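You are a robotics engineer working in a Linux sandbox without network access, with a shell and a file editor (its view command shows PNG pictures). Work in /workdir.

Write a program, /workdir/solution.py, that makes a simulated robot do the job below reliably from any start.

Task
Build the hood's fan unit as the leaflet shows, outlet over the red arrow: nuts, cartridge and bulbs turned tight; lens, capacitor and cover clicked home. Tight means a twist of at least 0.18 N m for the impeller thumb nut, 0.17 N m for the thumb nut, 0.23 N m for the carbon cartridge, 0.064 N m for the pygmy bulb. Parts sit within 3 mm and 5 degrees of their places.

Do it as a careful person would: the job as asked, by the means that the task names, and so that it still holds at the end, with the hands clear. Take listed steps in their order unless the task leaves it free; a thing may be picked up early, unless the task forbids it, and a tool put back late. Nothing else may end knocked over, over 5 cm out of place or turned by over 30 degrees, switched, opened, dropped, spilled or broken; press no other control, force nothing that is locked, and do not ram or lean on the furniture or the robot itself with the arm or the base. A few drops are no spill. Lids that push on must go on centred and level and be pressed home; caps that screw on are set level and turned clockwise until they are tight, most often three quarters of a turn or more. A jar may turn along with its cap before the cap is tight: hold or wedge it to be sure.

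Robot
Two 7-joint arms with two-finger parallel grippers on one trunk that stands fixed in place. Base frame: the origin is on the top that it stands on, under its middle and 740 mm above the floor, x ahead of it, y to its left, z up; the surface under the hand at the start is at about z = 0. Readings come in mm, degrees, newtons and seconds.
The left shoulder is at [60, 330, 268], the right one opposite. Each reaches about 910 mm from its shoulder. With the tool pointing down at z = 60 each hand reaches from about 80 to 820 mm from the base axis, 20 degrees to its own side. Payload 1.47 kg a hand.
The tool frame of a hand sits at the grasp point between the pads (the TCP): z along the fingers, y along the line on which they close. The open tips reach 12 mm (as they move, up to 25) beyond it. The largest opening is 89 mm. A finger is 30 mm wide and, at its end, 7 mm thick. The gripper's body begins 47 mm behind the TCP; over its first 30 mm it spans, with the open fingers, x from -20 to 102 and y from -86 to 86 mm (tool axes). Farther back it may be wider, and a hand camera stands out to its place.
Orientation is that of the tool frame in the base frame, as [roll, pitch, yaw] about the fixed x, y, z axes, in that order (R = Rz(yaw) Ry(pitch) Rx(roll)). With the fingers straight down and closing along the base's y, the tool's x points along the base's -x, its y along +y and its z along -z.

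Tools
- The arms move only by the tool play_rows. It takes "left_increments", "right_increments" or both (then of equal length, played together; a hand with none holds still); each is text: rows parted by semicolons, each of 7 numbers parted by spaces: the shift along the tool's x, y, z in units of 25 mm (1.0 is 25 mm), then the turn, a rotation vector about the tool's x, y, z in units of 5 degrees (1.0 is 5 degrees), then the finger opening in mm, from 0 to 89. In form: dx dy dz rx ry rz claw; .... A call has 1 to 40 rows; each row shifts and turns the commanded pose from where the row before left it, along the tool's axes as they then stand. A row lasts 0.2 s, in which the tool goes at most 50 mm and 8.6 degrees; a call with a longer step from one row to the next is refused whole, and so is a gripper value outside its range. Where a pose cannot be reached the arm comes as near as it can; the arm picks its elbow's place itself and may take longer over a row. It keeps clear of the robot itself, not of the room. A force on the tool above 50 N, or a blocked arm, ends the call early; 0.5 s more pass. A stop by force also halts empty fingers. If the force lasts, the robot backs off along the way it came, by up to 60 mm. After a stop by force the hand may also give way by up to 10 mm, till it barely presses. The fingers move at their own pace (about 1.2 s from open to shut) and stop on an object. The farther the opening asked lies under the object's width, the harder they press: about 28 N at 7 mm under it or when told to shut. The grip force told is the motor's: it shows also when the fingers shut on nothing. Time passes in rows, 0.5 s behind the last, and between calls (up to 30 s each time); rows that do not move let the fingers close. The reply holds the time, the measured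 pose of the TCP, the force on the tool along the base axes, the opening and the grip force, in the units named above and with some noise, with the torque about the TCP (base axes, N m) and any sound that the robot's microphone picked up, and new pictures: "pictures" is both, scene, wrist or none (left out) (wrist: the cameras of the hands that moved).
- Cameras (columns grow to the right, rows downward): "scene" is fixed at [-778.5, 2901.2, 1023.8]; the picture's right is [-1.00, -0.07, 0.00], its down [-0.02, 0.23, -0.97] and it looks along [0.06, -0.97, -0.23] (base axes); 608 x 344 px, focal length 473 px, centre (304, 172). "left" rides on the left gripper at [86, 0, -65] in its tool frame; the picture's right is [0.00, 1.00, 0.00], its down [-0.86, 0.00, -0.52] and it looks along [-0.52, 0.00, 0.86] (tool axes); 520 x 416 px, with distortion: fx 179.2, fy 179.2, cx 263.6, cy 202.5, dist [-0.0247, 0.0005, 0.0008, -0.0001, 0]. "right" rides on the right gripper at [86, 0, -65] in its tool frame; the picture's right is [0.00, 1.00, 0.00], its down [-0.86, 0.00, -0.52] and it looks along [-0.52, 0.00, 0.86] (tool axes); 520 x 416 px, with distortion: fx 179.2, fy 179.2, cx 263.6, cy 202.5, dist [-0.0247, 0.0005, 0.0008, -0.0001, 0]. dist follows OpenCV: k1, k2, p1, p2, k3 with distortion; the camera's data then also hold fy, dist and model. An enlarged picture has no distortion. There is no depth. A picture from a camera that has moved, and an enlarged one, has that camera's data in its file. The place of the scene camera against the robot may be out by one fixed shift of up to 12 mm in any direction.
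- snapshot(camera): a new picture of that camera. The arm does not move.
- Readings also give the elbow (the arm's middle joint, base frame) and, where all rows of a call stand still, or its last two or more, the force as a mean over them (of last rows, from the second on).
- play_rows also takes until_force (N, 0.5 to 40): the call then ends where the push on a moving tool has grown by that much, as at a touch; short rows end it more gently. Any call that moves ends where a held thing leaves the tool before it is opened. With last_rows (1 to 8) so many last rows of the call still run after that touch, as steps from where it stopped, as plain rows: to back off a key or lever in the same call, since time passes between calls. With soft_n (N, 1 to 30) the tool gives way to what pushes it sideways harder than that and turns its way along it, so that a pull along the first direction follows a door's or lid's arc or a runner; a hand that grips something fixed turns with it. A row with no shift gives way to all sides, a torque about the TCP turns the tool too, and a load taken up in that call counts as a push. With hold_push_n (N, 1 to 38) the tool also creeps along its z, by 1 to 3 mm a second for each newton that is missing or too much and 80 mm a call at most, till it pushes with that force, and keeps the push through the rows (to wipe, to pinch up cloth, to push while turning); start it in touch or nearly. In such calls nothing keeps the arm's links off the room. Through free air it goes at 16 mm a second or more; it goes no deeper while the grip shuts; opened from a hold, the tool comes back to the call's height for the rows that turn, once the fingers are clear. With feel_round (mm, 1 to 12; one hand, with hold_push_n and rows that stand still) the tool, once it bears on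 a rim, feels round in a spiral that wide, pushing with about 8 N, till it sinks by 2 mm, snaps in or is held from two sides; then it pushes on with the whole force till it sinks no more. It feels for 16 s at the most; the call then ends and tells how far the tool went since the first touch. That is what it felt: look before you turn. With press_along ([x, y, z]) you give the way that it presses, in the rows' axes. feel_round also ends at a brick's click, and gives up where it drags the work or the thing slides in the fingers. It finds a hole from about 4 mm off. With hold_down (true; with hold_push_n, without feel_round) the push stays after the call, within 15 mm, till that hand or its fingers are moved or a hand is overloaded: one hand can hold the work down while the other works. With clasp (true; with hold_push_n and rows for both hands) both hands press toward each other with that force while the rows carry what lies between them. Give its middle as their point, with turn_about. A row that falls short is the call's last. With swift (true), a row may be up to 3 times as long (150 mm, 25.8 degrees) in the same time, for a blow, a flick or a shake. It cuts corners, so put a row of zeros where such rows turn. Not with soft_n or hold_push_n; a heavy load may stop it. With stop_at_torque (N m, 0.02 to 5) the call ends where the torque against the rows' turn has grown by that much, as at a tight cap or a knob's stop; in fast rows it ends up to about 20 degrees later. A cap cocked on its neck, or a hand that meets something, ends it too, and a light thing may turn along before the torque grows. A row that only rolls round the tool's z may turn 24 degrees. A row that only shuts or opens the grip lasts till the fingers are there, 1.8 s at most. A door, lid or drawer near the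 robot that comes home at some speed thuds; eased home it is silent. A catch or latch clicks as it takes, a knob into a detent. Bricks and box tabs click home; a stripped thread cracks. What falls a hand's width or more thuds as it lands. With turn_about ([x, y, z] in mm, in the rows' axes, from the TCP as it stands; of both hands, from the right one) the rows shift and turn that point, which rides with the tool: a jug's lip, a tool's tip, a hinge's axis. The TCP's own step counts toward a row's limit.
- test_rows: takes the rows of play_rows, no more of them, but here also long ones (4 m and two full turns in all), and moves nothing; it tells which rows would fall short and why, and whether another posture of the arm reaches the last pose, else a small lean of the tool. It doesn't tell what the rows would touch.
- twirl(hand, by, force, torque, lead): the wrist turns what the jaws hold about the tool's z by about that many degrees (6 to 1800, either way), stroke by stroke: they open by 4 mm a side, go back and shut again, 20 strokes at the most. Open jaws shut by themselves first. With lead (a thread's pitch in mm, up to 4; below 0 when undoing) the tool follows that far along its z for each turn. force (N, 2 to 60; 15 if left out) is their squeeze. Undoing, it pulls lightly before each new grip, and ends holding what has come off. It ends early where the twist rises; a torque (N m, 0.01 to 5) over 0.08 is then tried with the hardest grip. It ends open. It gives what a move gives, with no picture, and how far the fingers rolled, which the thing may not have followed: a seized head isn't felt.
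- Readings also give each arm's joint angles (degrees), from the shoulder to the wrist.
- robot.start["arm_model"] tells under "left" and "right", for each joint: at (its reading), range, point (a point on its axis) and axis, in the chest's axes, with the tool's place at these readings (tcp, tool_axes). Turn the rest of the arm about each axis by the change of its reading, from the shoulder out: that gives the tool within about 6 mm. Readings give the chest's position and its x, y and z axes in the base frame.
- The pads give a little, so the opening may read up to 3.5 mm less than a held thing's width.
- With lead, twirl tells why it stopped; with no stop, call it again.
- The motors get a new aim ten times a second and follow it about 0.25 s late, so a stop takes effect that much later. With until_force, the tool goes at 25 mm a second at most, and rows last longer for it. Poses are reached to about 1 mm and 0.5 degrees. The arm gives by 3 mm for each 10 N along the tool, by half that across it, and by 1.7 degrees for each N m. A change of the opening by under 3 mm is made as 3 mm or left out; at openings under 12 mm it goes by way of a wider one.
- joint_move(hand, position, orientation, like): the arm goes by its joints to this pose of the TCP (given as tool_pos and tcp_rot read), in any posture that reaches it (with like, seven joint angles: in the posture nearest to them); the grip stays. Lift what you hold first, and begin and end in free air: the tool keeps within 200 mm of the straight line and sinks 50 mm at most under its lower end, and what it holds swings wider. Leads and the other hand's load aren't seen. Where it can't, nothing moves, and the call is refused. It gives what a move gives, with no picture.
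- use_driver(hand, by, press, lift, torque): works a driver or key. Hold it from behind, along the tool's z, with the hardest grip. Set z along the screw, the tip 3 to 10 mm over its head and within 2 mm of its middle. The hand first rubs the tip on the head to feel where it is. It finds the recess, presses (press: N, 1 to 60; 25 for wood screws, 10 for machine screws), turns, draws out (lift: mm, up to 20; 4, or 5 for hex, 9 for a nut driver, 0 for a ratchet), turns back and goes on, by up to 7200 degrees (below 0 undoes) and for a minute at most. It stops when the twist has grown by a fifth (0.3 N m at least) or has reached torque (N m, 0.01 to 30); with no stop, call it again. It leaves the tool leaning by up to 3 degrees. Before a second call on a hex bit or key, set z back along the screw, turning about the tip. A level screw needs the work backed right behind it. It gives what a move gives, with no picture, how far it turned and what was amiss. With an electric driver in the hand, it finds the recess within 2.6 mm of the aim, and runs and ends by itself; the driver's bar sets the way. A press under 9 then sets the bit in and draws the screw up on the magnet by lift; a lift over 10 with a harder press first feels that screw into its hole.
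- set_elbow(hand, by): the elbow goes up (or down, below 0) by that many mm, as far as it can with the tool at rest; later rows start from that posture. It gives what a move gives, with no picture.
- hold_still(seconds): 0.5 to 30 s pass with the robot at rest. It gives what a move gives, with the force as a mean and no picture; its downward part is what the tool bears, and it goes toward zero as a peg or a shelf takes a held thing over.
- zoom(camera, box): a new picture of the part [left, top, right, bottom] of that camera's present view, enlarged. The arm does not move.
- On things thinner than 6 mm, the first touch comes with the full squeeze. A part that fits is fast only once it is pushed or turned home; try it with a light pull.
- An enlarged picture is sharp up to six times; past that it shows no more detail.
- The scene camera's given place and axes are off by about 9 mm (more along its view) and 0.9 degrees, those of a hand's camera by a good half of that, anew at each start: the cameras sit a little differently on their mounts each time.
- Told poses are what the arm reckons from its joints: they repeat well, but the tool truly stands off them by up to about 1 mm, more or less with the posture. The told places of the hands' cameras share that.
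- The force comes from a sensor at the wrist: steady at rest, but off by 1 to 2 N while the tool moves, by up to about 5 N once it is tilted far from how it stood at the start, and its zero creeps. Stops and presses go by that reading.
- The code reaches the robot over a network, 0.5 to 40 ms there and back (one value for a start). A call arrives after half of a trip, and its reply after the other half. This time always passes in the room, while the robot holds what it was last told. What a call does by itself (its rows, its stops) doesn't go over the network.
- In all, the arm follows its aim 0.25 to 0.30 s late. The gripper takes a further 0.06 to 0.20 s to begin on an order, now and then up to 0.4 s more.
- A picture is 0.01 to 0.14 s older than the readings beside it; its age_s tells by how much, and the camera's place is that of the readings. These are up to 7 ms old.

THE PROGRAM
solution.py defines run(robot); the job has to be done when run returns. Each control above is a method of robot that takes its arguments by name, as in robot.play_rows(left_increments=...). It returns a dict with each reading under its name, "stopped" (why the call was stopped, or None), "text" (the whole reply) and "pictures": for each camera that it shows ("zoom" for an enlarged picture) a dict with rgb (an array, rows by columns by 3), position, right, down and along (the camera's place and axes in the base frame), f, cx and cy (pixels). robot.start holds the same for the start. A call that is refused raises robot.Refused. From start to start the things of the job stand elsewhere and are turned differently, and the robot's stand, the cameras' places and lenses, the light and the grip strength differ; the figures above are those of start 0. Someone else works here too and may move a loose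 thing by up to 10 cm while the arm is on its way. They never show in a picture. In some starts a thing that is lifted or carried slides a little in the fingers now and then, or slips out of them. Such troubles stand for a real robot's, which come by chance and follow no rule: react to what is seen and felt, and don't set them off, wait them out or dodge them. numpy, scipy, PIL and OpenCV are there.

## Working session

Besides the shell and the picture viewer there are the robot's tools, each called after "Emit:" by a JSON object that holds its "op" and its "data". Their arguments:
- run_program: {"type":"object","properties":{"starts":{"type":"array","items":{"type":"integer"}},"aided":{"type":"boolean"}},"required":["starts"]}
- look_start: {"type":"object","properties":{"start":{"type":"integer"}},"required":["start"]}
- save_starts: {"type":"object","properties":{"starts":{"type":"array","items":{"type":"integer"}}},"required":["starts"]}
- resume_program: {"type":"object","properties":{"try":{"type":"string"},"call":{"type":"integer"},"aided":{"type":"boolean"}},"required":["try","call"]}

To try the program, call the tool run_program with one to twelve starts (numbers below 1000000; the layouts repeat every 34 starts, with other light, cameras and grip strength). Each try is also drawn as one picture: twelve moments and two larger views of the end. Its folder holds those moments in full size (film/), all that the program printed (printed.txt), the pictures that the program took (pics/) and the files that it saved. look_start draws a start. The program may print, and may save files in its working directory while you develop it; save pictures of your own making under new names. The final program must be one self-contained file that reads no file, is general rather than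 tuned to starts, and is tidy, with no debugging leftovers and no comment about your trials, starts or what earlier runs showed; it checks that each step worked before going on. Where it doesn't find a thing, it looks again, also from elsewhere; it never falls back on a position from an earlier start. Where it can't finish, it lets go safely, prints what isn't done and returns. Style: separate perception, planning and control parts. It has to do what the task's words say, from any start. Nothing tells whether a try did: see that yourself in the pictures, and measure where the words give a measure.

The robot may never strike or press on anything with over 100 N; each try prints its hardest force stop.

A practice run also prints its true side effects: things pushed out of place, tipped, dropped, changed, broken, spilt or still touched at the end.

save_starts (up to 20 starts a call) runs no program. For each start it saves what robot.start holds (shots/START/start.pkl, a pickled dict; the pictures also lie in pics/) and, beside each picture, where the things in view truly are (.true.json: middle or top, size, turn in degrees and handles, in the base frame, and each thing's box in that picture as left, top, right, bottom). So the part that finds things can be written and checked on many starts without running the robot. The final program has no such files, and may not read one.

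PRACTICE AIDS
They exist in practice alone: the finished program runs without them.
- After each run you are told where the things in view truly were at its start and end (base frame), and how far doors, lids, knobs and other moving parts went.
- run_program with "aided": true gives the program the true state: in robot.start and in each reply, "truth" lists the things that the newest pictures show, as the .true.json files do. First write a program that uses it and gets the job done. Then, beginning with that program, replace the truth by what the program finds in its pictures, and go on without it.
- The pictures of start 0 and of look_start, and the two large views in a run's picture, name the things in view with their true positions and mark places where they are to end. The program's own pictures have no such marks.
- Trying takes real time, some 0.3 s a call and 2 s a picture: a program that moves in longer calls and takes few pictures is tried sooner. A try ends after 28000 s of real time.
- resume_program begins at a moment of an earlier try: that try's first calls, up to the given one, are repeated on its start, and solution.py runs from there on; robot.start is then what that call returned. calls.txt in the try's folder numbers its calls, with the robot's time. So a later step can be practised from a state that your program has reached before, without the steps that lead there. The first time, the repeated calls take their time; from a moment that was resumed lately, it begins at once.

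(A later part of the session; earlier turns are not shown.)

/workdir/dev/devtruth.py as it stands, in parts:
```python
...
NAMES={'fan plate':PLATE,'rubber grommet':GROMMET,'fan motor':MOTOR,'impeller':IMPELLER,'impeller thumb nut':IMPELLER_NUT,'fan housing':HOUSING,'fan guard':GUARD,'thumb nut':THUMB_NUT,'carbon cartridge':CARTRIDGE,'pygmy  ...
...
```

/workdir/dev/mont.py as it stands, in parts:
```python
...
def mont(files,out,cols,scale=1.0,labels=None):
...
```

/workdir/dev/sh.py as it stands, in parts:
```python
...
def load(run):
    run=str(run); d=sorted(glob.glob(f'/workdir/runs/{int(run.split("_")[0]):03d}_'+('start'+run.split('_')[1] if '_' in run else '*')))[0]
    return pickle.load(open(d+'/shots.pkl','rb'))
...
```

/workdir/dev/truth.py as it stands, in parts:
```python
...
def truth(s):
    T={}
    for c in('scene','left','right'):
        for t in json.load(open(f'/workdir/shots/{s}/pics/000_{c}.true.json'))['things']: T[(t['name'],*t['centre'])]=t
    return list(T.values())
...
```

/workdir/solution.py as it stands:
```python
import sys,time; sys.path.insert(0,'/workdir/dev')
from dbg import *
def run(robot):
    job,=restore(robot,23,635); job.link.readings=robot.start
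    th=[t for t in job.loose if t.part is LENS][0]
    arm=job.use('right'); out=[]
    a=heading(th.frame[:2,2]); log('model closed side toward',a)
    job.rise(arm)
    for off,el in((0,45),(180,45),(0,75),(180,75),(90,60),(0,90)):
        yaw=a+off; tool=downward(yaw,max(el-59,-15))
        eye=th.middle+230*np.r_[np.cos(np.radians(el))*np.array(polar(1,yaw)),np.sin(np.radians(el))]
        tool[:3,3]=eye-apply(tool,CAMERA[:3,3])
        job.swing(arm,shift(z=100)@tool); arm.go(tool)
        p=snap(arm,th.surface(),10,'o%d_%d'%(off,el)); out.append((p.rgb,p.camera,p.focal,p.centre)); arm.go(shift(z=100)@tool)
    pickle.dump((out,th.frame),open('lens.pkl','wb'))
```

```bash
cd /workdir && cat src/e_planning.py
```

```text
# =============================================================================
# Planning: grasps, regrasps and routes
# =============================================================================

HANDS = ("left", "right")
LINK_RADIUS = 55.0
SAFE_HEIGHT = 290.0      # of the TCP, over everything
PASSING_HEIGHT = 45.0    # of whatever is carried, over the table
SLACK = 9.0              # by how much the fingers open to go round a screwed part
REGRASP_COST = 9.0
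EASY_COST = 8.0
SIDE = {"left": 1, "right": -1}
COLUMN = Part("arm base", Shape([Round(64, 0, 16), Round(58, 16, 320)]))
MAST = Part("camera mast", Shape([Round(50, 0, 72), Block((155, 56), 72, 114, (-40, 0)), Round(26, 114, 700, (-50, 0))]))


def downward(yaw, lean=0.0):
    """The tool pointing down with its camera toward `yaw`, leaning back from it by `lean`."""
    return turn(Z, yaw) @ turn(Y, -lean) @ turn(X, 180)


@lru_cache(maxsize=None)
def hand_outline(opening):
    """The hand's corners, and points on its surface about a centimetre apart."""
    shape = hand_shape(opening)[0]
    return np.concatenate([solid.corners for solid in shape.solids]), thinned(shape.surface, 10)


def thinned(points, step):
    return points[np.unique(np.round(points / step), axis=0, return_index=True)[1]]


class Room:
    """What stands on the table, as points, for questions of clearance."""

    def __init__(self, points):
        self.points, self.tree = points, cKDTree(points)

    def hand_gap(self, tool, opening):
        """The least distance from the hand to anything that rises above its lowest corner."""
        shape = hand_shape(opening)[0]
        lowest = apply(tool, hand_outline(opening)[0])[:, 2].min()
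        if lowest < 1.0:
            return 0.0
        local = apply(inverse(tool), self.points[self.points[:, 2] > lowest - 1.0])
        local = local[(local > shape.low - 15).all(1) & (local < shape.high + 15).all(1)]
        return min(shape.distance(local).min(), 15.0) if len(local) else 15.0

    def gap(self, points, most):
        return min(self.tree.query(points, distance_upper_bound=most)[0].min(), points[:, 2].min(), most)


@dataclass
class Hold:
    """One way to hold a part at one place."""
    hand: str
    grasp: Grasp
    frame: np.ndarray   # the part, spun to where the grasp suits
    cost: float

    @property
    def tool(self):
        return self.frame @ self.grasp.frame


@dataclass
class Sweep:
    """A hand over a screwed part, and the rolls about its own z between which it is free."""
    hand: str
    tool: np.ndarray
    first: float
    last: float
    cost: float

    def roll(self, tool):
        return heading((inverse(self.tool) @ tool)[:2, 0])


def parking(hand):
    """Where a hand waits, with the bulge of its shoulder turned away from the work."""
    return shift(-200, SIDE[hand] * 700, 340) @ downward(SIDE[hand] * 125)


class Planner:
    def __init__(self, kinematics):
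        self.kinematics = kinematics
        self.fixtures = [Thing(MAST, pose()), *(Thing(COLUMN, shift(*arm.shoulder[:2])) for arm in kinematics.values())]
        self.idle = {}   # the arm that waits while each hand works
        for hand, other in zip(HANDS, HANDS[::-1]):
            arm = kinematics[other]
            self.idle[hand] = cKDTree(np.concatenate(arm.links(arm.postures([parking(other)])[0][0])))

    def self_gap(self, hand, joints, tool):
        """How far the forearm and the hand keep from the rest of the robot."""
        upper, fore = self.kinematics[hand].links(joints)
        gripper = apply(tool, hand_outline(FULL_OPENING)[1][::4])
        return min(self.idle[hand].query(fore)[0].min() - LINK_RADIUS, self.idle[hand].query(gripper)[0].min(),
                   cKDTree(upper).query(gripper)[0].min()) - LINK_RADIUS

    def spare_room(self, hand, joints, tool, room):
        """How far the arm keeps from the room and from the robot itself."""
        fore = self.kinematics[hand].links(joints)[1]
        return min(room.gap(fore[3:], LINK_RADIUS + 30) - LINK_RADIUS + 8, self.self_gap(hand, joints, tool), 30)

    def posture_costs(self, hand, tools, room, rise=0.0):
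        """What it costs the arm to stand at each pose, and `rise` above it."""
        arm = self.kinematics[hand]
        costs = np.full(len(tools), np.inf)
        near = np.flatnonzero([np.linalg.norm(apply(t, [0, 0, -247]) - arm.shoulder) < 725 for t in tools])
        if len(near):
            tools = np.asarray(tools)[near]
            joints, cost = arm.postures(tools)
            if rise:
                cost = np.maximum(cost, arm.postures(shift(z=rise) @ tools)[1])
            for i in np.flatnonzero(np.isfinite(cost)):
                spare = self.spare_room(hand, joints[i], tools[i], room)
                costs[near[i]] = cost[i] + (8 * (1 - spare / 30) ** 2 if spare > 6 else np.inf)
        return costs

    @staticmethod
    def crowding(room, tool, opening):
        gap = room.hand_gap(tool, opening)
        if gap > 1.5:
            gap = min(gap, room.hand_gap(shift(z=25) @ tool, opening))
        return 12 * (1 - gap / 15) ** 3 if gap > 1.5 else np.inf

    def holds(self, part, frame, room, rise=40.0, grasps=None, hands=HANDS):
        """The best hold for each hand and grasp on a part at this place."""
        best = {}
        for grasp in grasps or part.grasps:
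            frames = [frame @ spin for spin in part.symmetry]
            frames = [f for f in frames if abs((f @ grasp.frame)[2, 1]) < 0.12 and (f @ grasp.frame)[2, 2] < -0.3]
            crowded = np.array([self.crowding(room, f @ grasp.frame, grasp.opening) for f in frames])
            frames, crowded = [f for f, c in zip(frames, crowded) if c < np.inf], crowded[crowded < np.inf]
            for hand in hands if frames else ():
                costs = grasp.cost + crowded + self.posture_costs(hand, [f @ grasp.frame for f in frames], room, rise)
                if costs.min() < np.inf:
                    best[hand, grasp] = Hold(hand, grasp, frames[costs.argmin()], costs.min())
        return best

    def stopovers(self, part, room, spots):
        """The holds at each of the places where a part could be set down on its way."""
        found = []
        for spot, rest in itertools.product(spots, part.rests):
            round_part = len(part.symmetry) == len(ROUND) and rest[2, 2] > 0.9
            for yaw in range(0, 1 if round_part else 360, 45):
                frame = shift(*spot) @ turn(Z, yaw) @ rest
                if room.gap(apply(frame, part.shape.surface[::5]) + 12 * Z, 12) >= 11.5:
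                    found.append(self.holds(part, frame, room))
        return found

    def transfer(self, thing, goal, rise, room, spots):
        """The next pick and place toward the goal: two holds, and whether the second is at the goal."""
        picks, goals = self.holds(thing.part, thing.frame, room), self.holds(thing.part, goal, room, rise)
        onward = {key: (hold.cost, hold) for key, hold in goals.items()}

        def cheapest(holds):
            return min([(hold.cost + onward[key][0], i, key) for i, (key, hold) in enumerate(holds.items())
                        if key in onward], default=(np.inf, 0, None))

        if picks and goals and cheapest(picks)[0] > REGRASP_COST + EASY_COST:
            stopovers = self.stopovers(thing.part, room, spots)
            for _ in range(3):
                for holds in stopovers:
                    rest = cheapest(holds)[0] + REGRASP_COST
                    for key, hold in holds.items():
                        if rest + hold.cost < onward.get(key, (np.inf,))[0]:
                            onward[key] = rest + hold.cost, hold
        key = cheapest(picks)[2]
        return key and (picks[key], onward[key][1], onward[key][1] is goals.get(key))

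    def sweeps(self, part, frame, room):
        """For each hand, the widest swing through which it can turn a part from above."""
        grasp, rolls, found = part.grasps[0], np.arange(-150, 151, 10), []
        for hand, arm in self.kinematics.items():
            tools = [frame @ turn(Z, yaw) @ grasp.frame for yaw in range(0, 360, 30)]
            joints, costs = arm.postures(tools)
            best = np.argmin(costs + np.abs(joints[:, 6]) / 100)
            middle = tools[best] @ turn(Z, -joints[best, 6] * np.sign(arm.axes[6] @ arm.tool[:3, 2]))
            tools = [middle @ turn(Z, roll) for roll in rolls]
            costs = self.posture_costs(hand, tools, room, 40)
            clear = [cost < 2 * EASY_COST and room.hand_gap(tool, grasp.width + SLACK) > 3 for tool, cost in zip(tools, costs)]
            runs = [[i for i, _ in run] for free, run in itertools.groupby(enumerate(clear), lambda pair: pair[1]) if free]
            if runs:
                run = max(runs, key=len)
                found.append(Sweep(hand, middle, rolls[run[0]], rolls[run[-1]], np.mean(costs[run]) + 60 / len(run)))
        return sorted(found, key=lambda sweep: sweep.cost)

    def clear_above(self, hand, tool):
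        """A pose over `tool` that is high enough to pass everything, drawn away from the other arm as needed."""
        arm = self.kinematics[hand]
        middle = np.array([400, SIDE[hand] * 200])
        for share in np.arange(0, 1.01, 0.1):
            aside = share * (middle - tool[:2, 3])
            above = [shift(*aside, z) @ tool for z in np.arange(max(SAFE_HEIGHT - tool[2, 3], 0), -1, -30)[:4]]
            joints, costs = arm.postures(above)
            best = np.argmax(costs < costs.min() + 3)
            if costs[best] < EASY_COST and self.self_gap(hand, joints[best], above[best]) > 45:
                return above[best]
        return shift(*middle, SAFE_HEIGHT) @ downward(heading(tool[:2, 1]) + 90)

    def route(self, hand, start, joints, end, body, room):
        """Tool poses from `start` to `end`, as low as `body` (points in the tool frame) can pass."""
        arm = self.kinematics[hand]
        if np.linalg.norm(rotation_vector(inverse(start) @ end)) + np.linalg.norm(start[:2, 3] - end[:2, 3]) < 5:
            return [end]
        steps = np.linspace(joints, arm.postures([end])[0][0], 16)
        headings = np.unwrap([heading(arm.joint_points(q)[1][:2, 1]) for q in steps], period=360)
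        swept = headings[-1] - headings[0]
        yaw = swept + wrap(heading(end[:2, 1]) - heading(start[:2, 1]) - swept)
        lean = rotation_vector(inverse(turn(Z, yaw) @ start) @ end)

        ends = np.array([start[:2, 3], end[:2, 3]]) - arm.shoulder[:2]
        count = max(np.linalg.norm(ends[1] - ends[0]) / 15, abs(yaw) / 6, np.linalg.norm(lean) / 6)
        shares = np.linspace(0, 1, int(count) + 2)
        track = ends[0] + shares[:, None] * (ends[1] - ends[0])
        first, last = np.minimum(np.linalg.norm(ends, axis=1), 330)
        least = np.interp(shares, (0, 0.25, 0.75, 1), (first, max(first, last), max(first, last), last))
        track = arm.shoulder[:2] + unit(track) * np.maximum(np.linalg.norm(track, axis=1), least)[:, None]
        level = [shift(*at) @ turn(Z, s * yaw) @ pose(rotation=start[:3, :3]) @ twist(np.r_[0, 0, 0, s * lean])
                 for at, s in zip(track, shares)]
        lowest = PASSING_HEIGHT - min(apply(tool, body)[:, 2].min() for tool in level)
        for height in max(min(start[2, 3], end[2, 3]), lowest) + np.arange(0, 280, 20):
            path = [shift(z=height) @ tool for tool in level]
            if all(room.gap(apply(tool, body), 16) >= (16 if 0.1 < s < 0.9 else 9) for tool, s in zip(path, shares)):
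                return path + [end]
        return None
```

```bash
cd /workdir && cat src/f_control.py src/h_job.py
```

```text
# =============================================================================
# Control: one arm, its gripper and its camera
# =============================================================================

class Trouble(Exception):
    """A step did not go as it should."""


class Link:
    """The robot, with its latest readings."""

    def __init__(self, robot):
        self.robot, self.readings = robot, robot.start

    def call(self, tool, **arguments):
        try:
            reply = getattr(self.robot, tool)(**arguments)
        except self.robot.Refused as refusal:
            raise Trouble(f"{tool} was refused: {refusal}") from None
        if "left_tool_pos" in reply:
            self.readings = reply
        return reply


CAMERA = pose((86, 0, -65), np.array([[0, 1, 0], [-0.856, 0, -0.517], [-0.517, 0, 0.856]]).T)
ROW_SHIFT, ROW_TURN, MOST_ROWS = 25.0, 5.0, 40


class Arm:
    def __init__(self, link, hand):
        self.link, self.hand = link, hand
        start = link.readings
        chest = pose(start["chest position"], np.array(start["chest axes"]).T)
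        self.kinematics = Kinematics(start["arm_model"][hand], chest)
        lens = start["pictures"][hand]
        self.focal, self.centre = lens["f"], np.array([lens["cx"], lens["cy"]])
        self.size = np.array(np.shape(lens["rgb"])[1::-1])
        self.mount = pose()         # how the camera sits off its told place
        self.aim = self.tool        # the commanded pose
        self.grip = FULL_OPENING    # the commanded opening

    def reading(self, name):
        return np.array(self.link.readings[f"{self.hand}_{name}"], float)

    @property
    def tool(self):
        return pose(self.reading("tool_pos"), Rotation.from_euler("xyz", self.reading("tcp_rot"), True).as_matrix())

    @property
    def joints(self):
        return self.reading("joint angles")

    @property
    def width(self):
        return float(self.reading("width"))

    def rows(self, path, step, turn_step):
        """Rows along a path of poses, each at most `step` mm and `turn_step` degrees long."""
        knots = [self.aim, *path]
        turns = [rotation_vector(inverse(a) @ b) for a, b in zip(knots, knots[1:])]
        places = np.array([knot[:3, 3] for knot in knots])
        lengths = np.maximum(np.linalg.norm(np.diff(places, axis=0), axis=1) / step,
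                             np.linalg.norm(turns, axis=1) / turn_step)
        marks = np.r_[0, np.cumsum(lengths + 1e-6)]
        rows, before = [], self.aim
        for mark in np.linspace(0, marks[-1], int(marks[-1] - 1e-3) + 2)[1:]:
            i = min(np.searchsorted(marks, mark) - 1, len(turns) - 1)
            share = (mark - marks[i]) / (marks[i + 1] - marks[i])
            after = pose(places[i] + share * (places[i + 1] - places[i]),
                         (knots[i] @ twist(np.r_[0, 0, 0, share * turns[i]]))[:3, :3])
            change, before = inverse(before) @ after, after
            rows.append(np.r_[change[:3, 3] / ROW_SHIFT, rotation_vector(change) / ROW_TURN])
        return rows

    def increments(self, rows):
        text = ";".join(" ".join(f"{value:.6f}" for value in (*row, self.grip)) for row in rows)
        return {f"{self.hand}_increments": text}

    def play(self, rows, **options):
        """Play rows; returns the last reply."""
        for first in range(0, len(rows), MOST_ROWS):
            batch = rows[first:first + MOST_ROWS]
            reply = self.link.call("play_rows", **self.increments(batch), **options)
            for row in batch:
                self.aim = self.aim @ twist(np.r_[row[:3] * ROW_SHIFT, row[3:] * ROW_TURN])
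            if reply["stopped"] or "out of reach" in reply["text"] or "hold_push_n" in options:
                self.aim = self.tool
                break
        return reply

    def move(self, *path, step=42.0, turn_step=8.0, still=1, **options):
        return self.play(self.rows(path, step, turn_step) + [np.zeros(6)] * still, **options)

    def go(self, *path, **options):
        """A move through free air, which has to arrive."""
        reply = self.move(*path, **options)
        if reply["stopped"] or np.linalg.norm(self.tool[:3, 3] - path[-1][:3, 3]) > 6:
            raise Trouble(f"the {self.hand} arm did not get through: {reply['stopped'] or 'out of reach'}")

    def reaches(self, *path):
        rows = self.rows(path, 42.0, 8.0)
        stretch = 1 + len(rows) // MOST_ROWS
        reply = self.link.call("test_rows", **self.increments(self.rows(path, 42.0 * stretch, 8.0 * stretch)))
        return "short by" not in reply["text"]

    def jump(self, tool):
        """Go by the joints, into the easiest posture. Returns whether there was a way."""
        joints = self.kinematics.postures([tool])[0][0]
        angles = Rotation.from_matrix(tool[:3, :3]).as_euler("xyz", degrees=True)
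        try:
            reply = self.link.call("joint_move", hand=self.hand, position=tool[:3, 3].tolist(),
                                   orientation=angles.tolist(), like=joints.tolist())
        except Trouble:
            return False
        self.aim = tool
        if reply["stopped"]:
            self.aim = self.tool
            raise Trouble(f"the {self.hand} arm was stopped: {reply['stopped']}")
        return True

    def settle(self, tool):
        """Come to a pose as closely as the arm's steps allow."""
        self.go(tool, step=20.0)
        for _ in range(2):
            error = tool[:3, 3] - self.tool[:3, 3]
            if np.abs(error[:2]).max() < 0.62 and abs(error[2]) < 0.9:
                break
            self.go(pose(np.where(np.abs(error) > 0.55, error, 0)) @ self.aim)
        self.aim = tool

        self.grip = float(np.clip(opening, 0, FULL_OPENING))
        return self.play([np.zeros(6)] * 2)

    def roll(self, angle, advance=0.0, rate=23.5, **options):
        """Turn about the tool's z, going along it by `advance` half way."""
        count = int(abs(angle) / rate) + 1
        rows = [np.r_[0, 0, 0, 0, 0, angle / count / ROW_TURN]] * count
        if advance:
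            rows.insert(count // 2, np.r_[0, 0, advance / ROW_SHIFT, 0, 0, 0])
        return self.play(rows, **options)

    def picture(self, box, blinds=()):
        reply = self.link.call("zoom", camera=self.hand, box=[float(value) for value in box])
        hand = Thing(Part("hand", hand_shape(round(self.width))[1]), self.tool)
        return Picture(reply["pictures"]["zoom"], self.mount, self.hand, [hand, *blinds])

    def look_at(self, points, border=10.0, blinds=()):
        """An enlarged picture that takes in these points, and `border` mm around them."""
        local = apply(inverse(self.tool @ CAMERA @ self.mount), points)
        depth = np.maximum(local[:, 2:], 30)
        slant = local[:, :2] / depth
        low = np.maximum(self.centre + self.focal * (slant - border / depth).min(0), 0)
        high = np.minimum(self.centre + self.focal * (slant + border / depth).max(0), self.size)
        half = self.size / 2 * np.clip(((high - low) / self.size).max(), 1 / 6, 1)
        middle = np.clip((low + high) / 2, half, self.size - half)
        return self.picture([*(middle - half), *(middle + half)], blinds)


# =============================================================================
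# The job
# =============================================================================

LOOK_HEIGHT = 85.0
COARSE = (7, 6, 5, 4, 3, 2, *FINE)


def log(*a):
    pass


class Job:
    def __init__(self, robot):
        self.link = Link(robot)
        self.arms = {hand: Arm(self.link, hand) for hand in HANDS}
        self.planner = Planner({hand: arm.kinematics for hand, arm in self.arms.items()})
        self.plate, self.loose, self.mounted = None, [], {}
        self.parked = set()

    # ---- the world

    def assembly(self):
        return [self.plate, *(Thing(seat.part, self.plate.frame @ frame) for seat, frame in self.mounted.items())]

    def things(self, *without):
        return [thing for thing in (*self.assembly(), *self.loose, *self.planner.fixtures) if thing not in without]

    def room(self, *without):
        return Room(np.concatenate([thing.surface() for thing in self.things(*without)]))

    def spots(self, room):
        grid = np.stack(np.meshgrid(np.arange(150, 480, 20.0), np.arange(-600, 700, 20.0)), -1).reshape(-1, 2)
        free = cKDTree(room.points[:, :2]).query(grid)[0]
        score = np.minimum(free, 130) - 0.05 * np.abs(grid[:, 0] - 380)
        return [grid[np.argmax(np.where((grid[:, 1] >= low) & (grid[:, 1] < high), score, -99))]
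                for low, high in ((-300, 0), (0, 300), (300, 600))]

    # ---- getting about

    def glide(self, arm, tool, load=None):
        """Go by rows, in the present posture. Returns whether there was a way."""
        body = hand_outline(round(arm.grip))[1]
        if load:
            body = np.r_[body, apply(inverse(arm.tool), thinned(load.surface(), 10))]
        path = self.planner.route(arm.hand, arm.aim, arm.joints, tool, body, self.room(load))
        if path is None or not arm.reaches(*path):
            log("no glide", path is None)
            return False
        arm.go(*path, step=35 if load else 45)
        return True

    def rise(self, arm, load=None):
        above = self.planner.clear_above(arm.hand, arm.aim)
        if np.linalg.norm(above[:3, 3] - arm.aim[:3, 3]) > 20 and not self.glide(arm, above, load):
            arm.move(shift(z=above[2, 3] - arm.aim[2, 3]) @ arm.aim, above)

    def swing(self, arm, tool):
        """Go by the joints from one high pose to another."""
        side = SIDE[arm.hand]
        if not (arm.jump(tool) or any(arm.jump(shift(x, side * y, 340) @ downward(side * 45)) and arm.jump(tool)
                                      for x, y in ((330, 560), (400, 200)))):
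            raise Trouble(f"the {arm.hand} arm found no way")

    def park(self, arm):
        if arm.hand not in self.parked:
            self.rise(arm)
            self.swing(arm, parking(arm.hand))
            self.parked.add(arm.hand)

    def use(self, hand):
        for other in self.arms.values():
            if other.hand != hand:
                self.park(other)
        self.parked.discard(hand)
        return self.arms[hand]

    def travel(self, arm, tool, load=None):
        """Take the hand over everything to a pose."""
        held = load and inverse(arm.tool) @ load.frame
        self.rise(arm, load)
        self.swing(arm, self.planner.clear_above(arm.hand, tool))
        if load:
            load.frame = arm.tool @ held
        if not self.glide(arm, tool, load):
            raise Trouble(f"the {arm.hand} arm found no way down")

    # ---- seeing

    def calibrate(self, arm):
        centre = apply(self.plate.frame, [0, 0, PLATE_TOP])
        corners = apply(self.plate.frame, PLATE.shape.solids[0].corners(1))
        views = []
        for yaw in range(0, 360, 15):
            for distance, elevation, lean in ((330, 62, 0), (400, 45, 0), (470, 40, 10)):
                tool = downward(yaw, -lean)
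                eye = centre + distance * np.r_[np.cos(np.radians(elevation)) * np.array(polar(1, yaw)), np.sin(np.radians(elevation))]
                tool[:3, 3] = eye - apply(tool, CAMERA[:3, 3])
                if tool[0, 3] < 560 and eye[0] < 600 and arm.kinematics.postures([tool])[1][0] < 1.0:
                    views.append(tool)
                    break
        turns = [arm.kinematics.postures([v])[0][0][6] for v in views]
        order = np.argsort(turns)
        pictures = []
        for i in order[np.linspace(0, len(order) - 1, 4).round().astype(int)]:
            arm.jump(views[i])
            arm.move(views[i], still=0)
            pictures.append(arm.look_at(corners, 5))
        fit = fit_edges(pictures, [self.plate], self.plate.frame, [5, 5, 0.7, 0.05, 0.05, 1.5], (10, 10, 8, 8, *COARSE),
                        mount_freedom=np.array([5, 5, 5, 0.6, 0.6, 0.6]))
        arm.mount = fit.mount
        self.plate.frame = fit.motion @ self.plate.frame
        log("mount", arm.hand, fit.mount[:3, 3], rotation_vector(fit.mount), "plate", self.plate.frame[:3, 3], heading(self.plate.frame[:2, 0]), fit.support)

    def relook(self, arm, thing, doubt, spreads):
        picture = arm.look_at(thing.surface(), 2 * doubt + 6)
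        round_part = len(thing.part.symmetry) == len(ROUND) and thing.frame[2, 2] > 0.9
        fit = fit_edges([picture], [thing], pose(thing.middle), doubt * (LEVEL + YAW * (not round_part)), spreads, self.things(thing))
        log("relook", thing.part.name, apply(fit.motion, thing.middle) - thing.middle, rotation_vector(fit.motion), fit.support, fit.points)
        thing.frame = fit.motion @ thing.frame
        return fit

    def pick(self, arm, thing, hold):
        thing.frame = hold.frame
        arm.grip = hold.grasp.opening
        self.travel(arm, shift(z=LOOK_HEIGHT) @ hold.tool)
        if self.relook(arm, thing, 5, COARSE).support < 0.4:
            raise Trouble("not there")
        tool = thing.frame @ hold.grasp.frame
        tips = apply(tool, [0, 0, finger_reach(hold.grasp.width)])[2]
        arm.settle(shift(z=min(thing.surface()[:, 2].max() - tips + 10, 50)) @ tool)
        reply = arm.move(shift(z=tool[2, 3] - arm.tool[2, 3]) @ arm.aim, step=5, until_force=6)
        log("down", reply["stopped"], arm.tool[:3, 3] - tool[:3, 3])
        arm.set_grip(hold.grasp.width - (4 if thing.part is GROMMET else 9))
        log("gripped", arm.width, arm.reading("grasp_force"), arm.reading("ft_force"))
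        self.relook(arm, thing, 1.5, (2, 1.5, *FINE))
        held = inverse(arm.tool) @ thing.frame
        arm.go(shift(z=30) @ arm.aim, step=12, still=2)
        log("lifted", arm.width, arm.reading("ft_force"), arm.reading("ft_torque"))
        return held

    def carry(self, arm, thing, held, tool):
        thing.frame = arm.tool @ held
        if not self.glide(arm, tool, thing):
            self.travel(arm, tool, thing)
        log("posture", arm.joints, arm.kinematics.postures([tool])[0][0])

    def in_hand(self, arm, thing, held):
        thing.frame = arm.tool @ held
        picture = arm.look_at(thing.surface(), 12)
        fit = fit_edges([picture], [thing], arm.tool, [0.5, 0.3, 1.5, 0.7, 2.5, 0.7], (3, 2.5, 2, 1.5, *FINE), self.things(thing))
        change = inverse(arm.tool) @ fit.motion @ arm.tool
        log("in hand", change[:3, 3], rotation_vector(change), fit.support, fit.points)
        thing.frame = fit.motion @ thing.frame
        return inverse(arm.tool) @ thing.frame, picture

    def set_down(self, arm, thing, held, hold):
        self.carry(arm, thing, held, shift(z=15) @ hold.frame @ inverse(held))
        held, _ = self.in_hand(arm, thing, held)
        tool = hold.frame @ inverse(held)
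        arm.go(shift(z=6) @ tool)
        reply = arm.move(shift(z=-4) @ tool, step=2, until_force=3)
        log("set down", reply["stopped"], arm.tool[2, 3] - tool[2, 3], arm.reading("ft_force"))
        thing.frame = hold.frame
        arm.set_grip(hold.grasp.opening)
        arm.go(shift(z=60) @ arm.aim, step=20)

    def insert(self, arm, thing, held, hold, seat):
        spin = inverse(self.plate.frame @ seat.frame) @ hold.frame
        self.carry(arm, thing, held, shift(z=seat.entry + 12) @ hold.frame @ inverse(held))
        held, close = self.in_hand(arm, thing, held)
        wide = arm.look_at(self.plate.surface(), 0)
        fit = fit_edges([close, wide], self.assembly(), self.plate.frame, [1.5, 1.5, 0.5, 0, 0, 0.3], (2, 1.5, *FINE), [thing])
        log("plate", apply(fit.motion, hold.frame[:3, 3]) - hold.frame[:3, 3], rotation_vector(fit.motion), fit.support, fit.points)
        self.plate.frame = fit.motion @ self.plate.frame
        goal = self.plate.frame @ seat.frame @ spin
        tool = goal @ inverse(held)
        arm.settle(shift(z=seat.entry + 4) @ tool)
        log("aligned", arm.tool[:3, 3] - tool[:3, 3], rotation_vector(arm.tool @ inverse(tool)), arm.reading("ft_force"))
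        for force in (4, 8):
            reply = arm.move(shift(z=tool[2, 3] - 3 - arm.tool[2, 3]) @ arm.aim, step=2.5, until_force=force, still=0)
            log("pushed", force, reply["stopped"], arm.tool[:3, 3] - tool[:3, 3], arm.reading("ft_force"), arm.reading("ft_torque"))
            if arm.tool[2, 3] - tool[2, 3] < 1.5:
                break
        held, _ = self.in_hand(arm, thing, held)
        log("part above seat", (inverse(goal) @ thing.frame)[:3, 3])
        return tool

    def bring(self, seat):
        for _ in range(6):
            goal = self.plate.frame @ seat.frame
            thing = min((t for t in self.loose if t.part is seat.part), key=lambda t: np.linalg.norm(t.middle - goal[:3, 3]))
            room = self.room(thing)
            pick, place, final = self.planner.transfer(thing, goal, seat.entry + 15, room, self.spots(room))
            log("==", seat.name, pick.hand, seat.part.grasps.index(pick.grasp), round(pick.cost, 1), round(place.cost, 1), final, "t", self.link.readings["clock"])
            arm = self.use(pick.hand)
            held = self.pick(arm, thing, pick)
            if final:
                tool = self.insert(arm, thing, held, place, seat)
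                return arm, thing, place, tool
            self.set_down(arm, thing, held, place)
```

```bash
cd /workdir && cat dev/dbg.py dev/devtruth.py dev/build.py dev/t_plan.py dev/pr.sh dev/mont.py; echo ------; cat runs/009_start16/solution.py | tail -80
```

```text
import sol, pickle, os
from devtruth import *
np.set_printoptions(precision=2,suppress=True,linewidth=200)
N=[0]; CALLS=[0]
def log(*a):
    print('[%d]'%CALLS[0],*[round(float(x),2) if isinstance(x,(float,np.floating)) else x for x in a],flush=True)
sol.log=log
_fit=sol.fit_edges
def draw(p,things,others,motion):
    im=(255*(p.rgb[...,::-1]/255.)**0.7).astype(np.uint8).copy()
    pts,_=sol.visible_edges(p,[Thing(t.part,motion@t.frame) for t in things],others)
    for u,v in p.project(pts)[0]: im[int(v+.5),int(u+.5)]=(0,255,0)
    return im[::-1,::-1]
def fit(pictures,things,pivot,freedom,spreads=FINE,others=(),**k):
    f=_fit(pictures,things,pivot,freedom,spreads,others,**k)
    if SAVE[0]:
        for p in pictures:
            N[0]+=1; cv2.imwrite('f%03d_c%d_%s.jpg'%(N[0],CALLS[0],things[0].part.name.replace(' ','')),draw(p,things,others,f.motion),[1,92])
    return f
SAVE=[True]
sol.fit_edges=fit
_call=sol.Link.call
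TRUTH={}
def call(self,tool,**k):
    CALLS[0]+=1
    r=_call(self,tool,**k)
    if r.get('truth'): self.truth=r['truth']
    return r
sol.Link.call=call
def extra(r): return [x for x in r['text'].split('\n') if not x.startswith(('left_','right_','chest','clock','truth'))]
def from_truth(job,items):
    for t in items:
        th=thing(t)
        if th is None: continue
        if th.part is PLATE:
            if job.plate is None: job.plate=th
            continue
        if job.plate is not None and np.abs(apply(inverse(job.plate.frame),th.middle)[:2]/[150,125]).max()<1: continue
        old=[o for o in job.loose if o.part is th.part and np.linalg.norm(o.middle-th.middle)<12]
        if not old: job.loose.append(th)
def _ids():
    d={'P'+k:v for k,v in vars(sol).items() if isinstance(v,sol.Part)}
    d.update({'S'+s.name:s for s in sol.STEPS})
    for k,p in list(d.items()):
        if isinstance(p,sol.Part): d.update({k+'g%d'%i:g for i,g in enumerate(p.grasps)})
    return d
def save(job,*more):
    ids={id(v):k for k,v in _ids().items()}; ids[id(job.link.robot)]='robot'
    class P(pickle.Pickler):
        def persistent_id(self,o): return ids.get(id(o))
    r=job.link.readings; job.link.readings={k:v for k,v in r.items() if k!='pictures'}
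    P(open('state_%d.pkl'%CALLS[0],'wb')).dump((job,*more)); job.link.readings=r
def restore(robot,run,call):
    import glob
    ids=_ids(); ids['robot']=robot
    class U(pickle.Unpickler):
        def persistent_load(self,k): return ids[k]
    CALLS[0]=call
    return U(open(glob.glob('/workdir/runs/%03d_*/state_%d.pkl'%(run,call))[0],'rb')).load()
def show(arm,tag,r=None):
    log(tag,'t',arm.link.readings['clock'],arm.tool[:3,3],'yaw',heading(arm.tool[:2,0]),'F',arm.reading('ft_force'),'T',arm.link.readings[arm.hand+'_ft_torque'],'w',arm.width,arm.reading('grasp_force'),'j7',arm.joints[6],*(extra(r) if r else []))
def snap(arm,points,border,name):
    p=arm.look_at(points,border); cv2.imwrite('s_c%d_%s.jpg'%(CALLS[0],name),(255*(p.rgb[::-1,::-1,::-1]/255.)**0.7).astype(np.uint8)); return p
def fresh(robot,call=0):
    if 'left' not in robot.start['pictures']: robot.start['pictures']=pickle.load(open('/workdir/shots/0/start.pkl','rb'))['pictures']
    CALLS[0]=call
    return sol.Job(robot)
from sol import *
NAMES={'fan plate':PLATE,'rubber grommet':GROMMET,'fan motor':MOTOR,'impeller':IMPELLER,'impeller thumb nut':IMPELLER_NUT,'fan housing':HOUSING,'fan guard':GUARD,'thumb nut':THUMB_NUT,'carbon cartridge':CARTRIDGE,'pygmy bulb':BULB,'lamp lens':LENS,'capacitor':CAPACITOR,'terminal cover':COVER,'bulb holder':HOLDER}
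def thing(t):
    p=NAMES.get(t['name'])
    if p is None: return None
    R=turn(Z,t['yaw'])
    mid=np.array([0,0,t['size'][2]/2.])
    if p is MOTOR: mid[1]=9
    if p is HOUSING: mid[:2]=1,6.3
    if t['tilt']>45:
        if p is BULB: R=R@turn(Y,-90)
        else: R=R@turn(Y,90)
    F=pose(t['centre'])@R@pose(-mid)
    return Thing(p,F)
import glob,sys
s=''.join(open(f).read() for f in sorted(glob.glob('/workdir/src/?_*.py')))
open('/workdir/dev/sol.py','w').write(s)
if 'final' in sys.argv: open('/workdir/solution.py','w').write(s)
import time,pickle,sys
from devtruth import *
from truth import truth
np.set_printoptions(precision=1,suppress=True,linewidth=180)
for s in map(int,sys.argv[1:]):
    st=pickle.load(open(f'../shots/{s}/start.pkl','rb'))
    P=Planner({h:Kinematics(st['arm_model'][h],pose(st['chest position'])) for h in HANDS})
    things=[t for t in map(thing,truth(s)) if t]
    plate=[t for t in things if t.part is PLATE][0]
    loose=[t for t in things if t is not plate]; done=[]
    print('start',s,plate.frame[:2,3],heading(plate.frame[:2,0]))
    for seat in STEPS:
        c=[t for t in loose if t.part is seat.part]
        goal=plate.frame@seat.frame
        if c:
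            th=c[0]; loose.remove(th); t0=time.time(); out=[]
            room=Room(np.concatenate([t.surface() for t in [plate,*loose,*done,*P.fixtures]]))
            g=np.stack(np.meshgrid(np.arange(150,480,20),np.arange(-600,700,20)),-1).reshape(-1,2).astype(float)
            d=cKDTree(room.points[:,:2]).query(g)[0]; spots=[]
            for lo,hi in((-600,-200),(-200,0),(0,200),(200,600)):
                m=(g[:,1]>=lo)&(g[:,1]<hi); i=np.argmax(np.where(m,np.minimum(d,130)-0.05*np.abs(g[:,0]-380),-99)); spots.append(g[i])
            for k in range(4):
                r=P.transfer(th,goal,seat.entry+15,room,spots)
                if not r: out.append('NONE at %s'%th.middle); break
                a,b,fin=r; out.append('%s g%d %.1f %.1f'%(a.hand[0],seat.part.grasps.index(a.grasp),a.cost,b.cost)+('' if fin else ' via %s'%b.frame[:3,3]))
                if fin: break
                th=Thing(seat.part,b.frame)
            print('  ',seat.name,' | '.join(out),'%.1fs'%(time.time()-t0))
        done.append(Thing(seat.part,goal))
#!/bin/bash
sed -e 's/\(right\|left\) joints allow a turn about the tool.s z of: \[[^]]*\]//' -e 's/the commanded pose .*\(got\|one\)//' -e 's/(\(right\|left\) hand)//' -e 's/  */ /g' -e 's/the force on the tool changed by as much as was asked/FORCE/' /workdir/runs/$1/printed.txt | cut -c1-${2:-230}
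import sys,cv2,numpy as np
def mont(files,out,cols,scale=1.0,labels=None):
    ims=[cv2.imread(f) if isinstance(f,str) else f for f in files]
    h=max(i.shape[0] for i in ims); w=max(i.shape[1] for i in ims)
    rows=(len(ims)+cols-1)//cols
    M=np.zeros((rows*h,cols*w,3),np.uint8)
    for k,i in enumerate(ims):
        i=i.copy()
        if labels: cv2.putText(i,str(labels[k]),(3,14),0,0.5,(0,255,255),1)
        M[k//cols*h:k//cols*h+i.shape[0],k%cols*w:k%cols*w+i.shape[1]]=i
    if scale!=1: M=cv2.resize(M,None,fx=scale,fy=scale,interpolation=cv2.INTER_AREA if scale<1 else cv2.INTER_CUBIC)
    cv2.imwrite(out,M)
if __name__=='__main__':
    mont(sys.argv[4:],sys.argv[1],int(sys.argv[2]),float(sys.argv[3]),[f.split('/')[-1][:-4] for f in sys.argv[4:]])
------
import sys; sys.path.insert(0,'/workdir/dev')
from dbg import *
def survey(job):
    shots=[]; T=[]
    order=sorted(HANDS,key=lambda h:-abs(job.arms[h].tool[1,3]))
    for h in order: job.park(job.arms[h])
    for h,ys in(('right',(-640,-400,-160)),('left',(800,560,320,80))):
        arm=job.use(h); side=SIDE[h]
        for i,y in enumerate(ys):
            tool=downward(side*90,12); tool[:3,3]=np.array([340,y,450])-apply(tool,CAMERA[:3,3])
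            if i==0: arm.jump(tool)
            arm.go(tool)
            for box in([110,0,410,240],[0,0,520,416]):
                r=job.link.call('zoom',camera=h,box=box); shots.append(dict(r['pictures']['zoom'],hand=h,tool=arm.tool,joints={k:a.joints for k,a in job.arms.items()},width=arm.width,tag=f'{h}{y}'))
                T+=job.link.truth
    pickle.dump((shots,T,{k:v for k,v in job.link.robot.start.items()}),open('survey.pkl','wb'))
    return T
def run(robot):
    job=Job(robot)
    T=survey(job); from_truth(job,T); log(len(job.loose),'things')
    for h in HANDS: job.calibrate(job.use(h))
    pickle.dump({h:a.mount for h,a in job.arms.items()},open('mount.pkl','wb'))
    for seat in STEPS[:6]:
        arm,th,hold,tool=job.bring(seat)
        if seat.twist: break
        arm.set_grip(hold.grasp.opening); arm.go(shift(z=60)@arm.aim,step=20)
        job.relook(arm,th,1.5,FINE)
        job.loose.remove(th); job.mounted[seat]=seat.frame@(inverse(job.plate.frame@seat.frame)@hold.frame if seat.part is MOTOR and 0 else pose())
    pickle.dump((job.plate.frame,[(t.part.name,t.frame) for t in job.loose],{h:a.mount for h,a in job.arms.items()},tool),open('state.pkl','wb'))
```

View /workdir/start0/pics/000_scene.png

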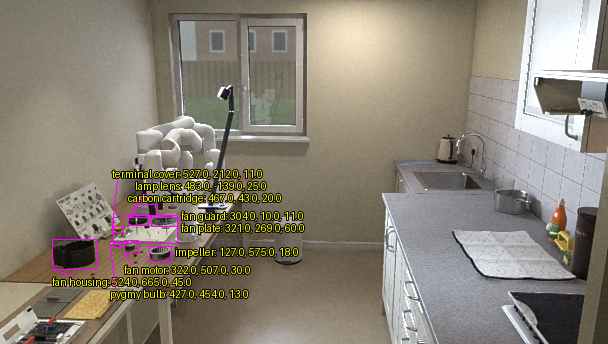

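```bash
cd /workdir && ls runs/009_start16 | head -50; cat dev/truth.py; cd dev; python -c "
from truth import truth
import numpy as np
from collections import Counter
for t in truth(0): print(t)
C=Counter()
for s in range(34):
    for t in truth(s): C[t['name']]+=1
print(C)
"; ls ../v | tail -20
```

```text
calls.txt
f001_c38_plate.jpg
f002_c38_plate.jpg
f003_c38_plate.jpg
f004_c38_plate.jpg
f005_c52_plate.jpg
f006_c52_plate.jpg
f007_c52_plate.jpg
f008_c52_plate.jpg
f009_c56_grommet.jpg
f010_c60_grommet.jpg
f011_c64_grommet.jpg
f012_c65_plate.jpg
f013_c65_plate.jpg
f014_c69_grommet.jpg
f015_c72_grommet.jpg
f016_c76_grommet.jpg
f017_c80_grommet.jpg
f018_c84_grommet.jpg
f019_c85_plate.jpg
f020_c85_plate.jpg
f021_c88_grommet.jpg
f022_c91_grommet.jpg
f023_c96_grommet.jpg
f024_c101_grommet.jpg
f025_c105_grommet.jpg
f026_c106_plate.jpg
f027_c106_plate.jpg
f028_c110_grommet.jpg
f029_c113_grommet.jpg
f030_c118_motor.jpg
f031_c122_motor.jpg
f032_c126_motor.jpg
f033_c127_plate.jpg
f034_c127_plate.jpg
f035_c130_motor.jpg
f036_c133_motor.jpg
f037_c138_impeller.jpg
f038_c142_impeller.jpg
f039_c146_impeller.jpg
f040_c147_plate.jpg
f041_c147_plate.jpg
f042_c150_impeller.jpg
f043_c153_impeller.jpg
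film
film.png
mount.pkl
pics
printed.txt
solution.py
import json,numpy as np
def truth(s):
    T={}
    for c in('scene','left','right'):
        for t in json.load(open(f'/workdir/shots/{s}/pics/000_{c}.true.json'))['things']: T[(t['name'],*t['centre'])]=t
    return list(T.values())
if __name__=='__main__':
  import collections
  for s in range(34):
    T=truth(s); cnt=collections.Counter(t['name'] for t in T)
    P=[t for t in T if t['name']=='fan plate'][0]['centre']
    o=[]
    for t in T:
        c=np.array(t['centre'][:2]); l=np.linalg.norm(c-[60,330]); r=np.linalg.norm(c-[60,-330])
        if min(l,r)<260: o.append('%s %s L%d R%d'%(t['name'].replace('rubber ','').replace('fan ',''),c.astype(int).tolist(),l,r))
    print(s,len(T),cnt['rubber grommet'],cnt['thumb nut'],P[:2],'; '.join(o))
{'name': 'fan plate', 'centre': [321.0, 269.0, 60.0], 'size': [300.0, 250.0, 120.0], 'yaw': 1.0, 'tilt': 0, 'foot_top_z': [0.0, 120.0], 'box': [300, -24, 498, 184]}
{'name': 'rubber grommet', 'centre': [245.0, 531.0, 5.0], 'size': [18.0, 17.0, 9.0], 'yaw': 72.0, 'tilt': 0, 'foot_top_z': [0.0, 9.0], 'box': [526, 57, 536, 70]}
{'name': 'rubber grommet', 'centre': [222.0, 667.0, 5.0], 'size': [18.0, 17.0, 9.0], 'yaw': -94.0, 'tilt': 0, 'foot_top_z': [0.0, 9.0]}
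{'name': 'rubber grommet', 'centre': [376.0, 815.0, 5.0], 'size': [18.0, 17.0, 9.0], 'yaw': -57.0, 'tilt': 0, 'foot_top_z': [0.0, 9.0]}
{'name': 'fan motor', 'centre': [322.0, 507.0, 30.0], 'size': [80.0, 72.0, 60.0], 'yaw': 9.0, 'tilt': 0, 'foot_top_z': [0.0, 60.0], 'box': [468, 88, 528, 136]}
{'name': 'impeller', 'centre': [127.0, 575.0, 18.0], 'size': [110.0, 110.0, 36.0], 'yaw': -86.0, 'tilt': 0, 'foot_top_z': [0.0, 36.0]}
{'name': 'fan housing', 'centre': [524.0, 665.0, 45.0], 'size': [196.0, 167.0, 90.0], 'yaw': -110.0, 'tilt': 0, 'foot_top_z': [0.0, 90.0], 'box': [473, 169, 541, 257]}
{'name': 'fan guard', 'centre': [304.0, 10.0, 11.0], 'size': [200.0, 164.0, 22.0], 'yaw': -90.0, 'tilt': 0, 'foot_top_z': [0.0, 22.0], 'box': [180, 36, 292, 143]}
{'name': 'impeller thumb nut', 'centre': [258.0, 585.0, 14.0], 'size': [26.0, 26.0, 28.0], 'yaw': -91.0, 'tilt': 0, 'foot_top_z': [0.0, 28.0]}
{'name': 'thumb nut', 'centre': [272.0, -199.0, 9.0], 'size': [25.0, 25.0, 17.0], 'yaw': 161.0, 'tilt': 0, 'foot_top_z': [0.0, 17.0], 'box': [101, 66, 122, 86]}
{'name': 'carbon cartridge', 'centre': [467.0, 43.0, 20.0], 'size': [120.0, 117.0, 40.0], 'yaw': -88.0, 'tilt': 0, 'foot_top_z': [0.0, 40.0], 'box': [228, 152, 284, 206]}
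{'name': 'pygmy bulb', 'centre': [538.0, 344.0, 33.0], 'size': [26.0, 26.0, 57.0], 'yaw': -100.0, 'tilt': 0, 'foot_top_z': [4.0, 61.0], 'box': [379, 207, 397, 222]}
{'name': 'pygmy bulb', 'centre': [427.0, 454.0, 13.0], 'size': [26.0, 26.0, 57.0], 'yaw': 0.0, 'tilt': 90, 'foot_top_z': [0.0, 26.0], 'box': [438, 150, 461, 177]}
{'name': 'lamp lens', 'centre': [483.0, -139.0, 25.0], 'size': [50.0, 130.0, 76.0], 'yaw': -114.0, 'tilt': 90, 'foot_top_z': [0.0, 50.0], 'box': [147, 153, 201, 223]}
{'name': 'capacitor', 'centre': [629.0, 2.0, 12.0], 'size': [25.0, 25.0, 52.0], 'yaw': 85.0, 'tilt': 90, 'foot_top_z': [0.0, 25.0], 'box': [232, 232, 253, 242]}
{'name': 'terminal cover', 'centre': [527.0, 212.0, 11.0], 'size': [54.0, 38.0, 22.0], 'yaw': 155.0, 'tilt': 0, 'foot_top_z': [0.0, 22.0], 'box': [314, 190, 343, 217]}
Counter({'rubber grommet': 89, 'pygmy bulb': 68, 'thumb nut': 58, 'fan plate': 34, 'fan motor': 34, 'impeller': 34, 'fan housing': 34, 'fan guard': 34, 'carbon cartridge': 34, 'lamp lens': 34, 'capacitor': 34, 'impeller thumb nut': 33, 'terminal cover': 15, 'bulb holder': 4, 'leaflet': 4, 'knob bezel': 1})
a.png
b.png
```

```bash
cd /workdir/dev && python build.py && cat > t_cov.py <<'E'
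import pickle
from devtruth import *
from mont import mont
shots,T,st=pickle.load(open('../runs/009_start16/survey.pkl','rb'))
for s in shots[:4]: print(s['tag'],s['rgb'].shape,s['f'],s['cx'],s['cy'],s['position'],s['along'],s['right'])
mont([s['rgb'][...,::-1].copy() for s in shots[1::2]],'../v/a.png',4,0.9,[s['tag'] for s in shots[1::2]])
print(sorted({t['name'] for t in T}))
for t in T:
    if t['name'] not in NAMES: print({k:v for k,v in t.items() if k!='box'})
E
python t_cov.py | sort -u | cut -c1-260
```

```text
['capacitor', 'carbon cartridge', 'fan guard', 'fan housing', 'fan motor', 'fan plate', 'impeller', 'impeller thumb nut', 'lamp lens', 'pygmy bulb', 'rubber grommet', 'terminal cover', 'thumb nut']
right-400 (417, 520, 3) 162.0 263.8 203.8 [ 339.8 -400.4  449.7] [ 0.0021  0.3264 -0.9453] [-1.      0.0015 -0.0017]
right-400 (417, 520, 3) 293.9 266.2 353.2 [ 339.7 -400.4  449.7] [ 0.0021  0.3262 -0.9453] [-1.      0.0015 -0.0016]
right-640 (417, 520, 3) 162.0 263.8 203.8 [ 340.4 -640.5  450.3] [ 0.0024  0.3269 -0.945 ] [-1.      0.0016 -0.002 ]
right-640 (417, 520, 3) 293.9 266.2 353.2 [ 340.4 -640.5  450.3] [ 0.0024  0.3269 -0.945 ] [-1.      0.0016 -0.002 ]
```

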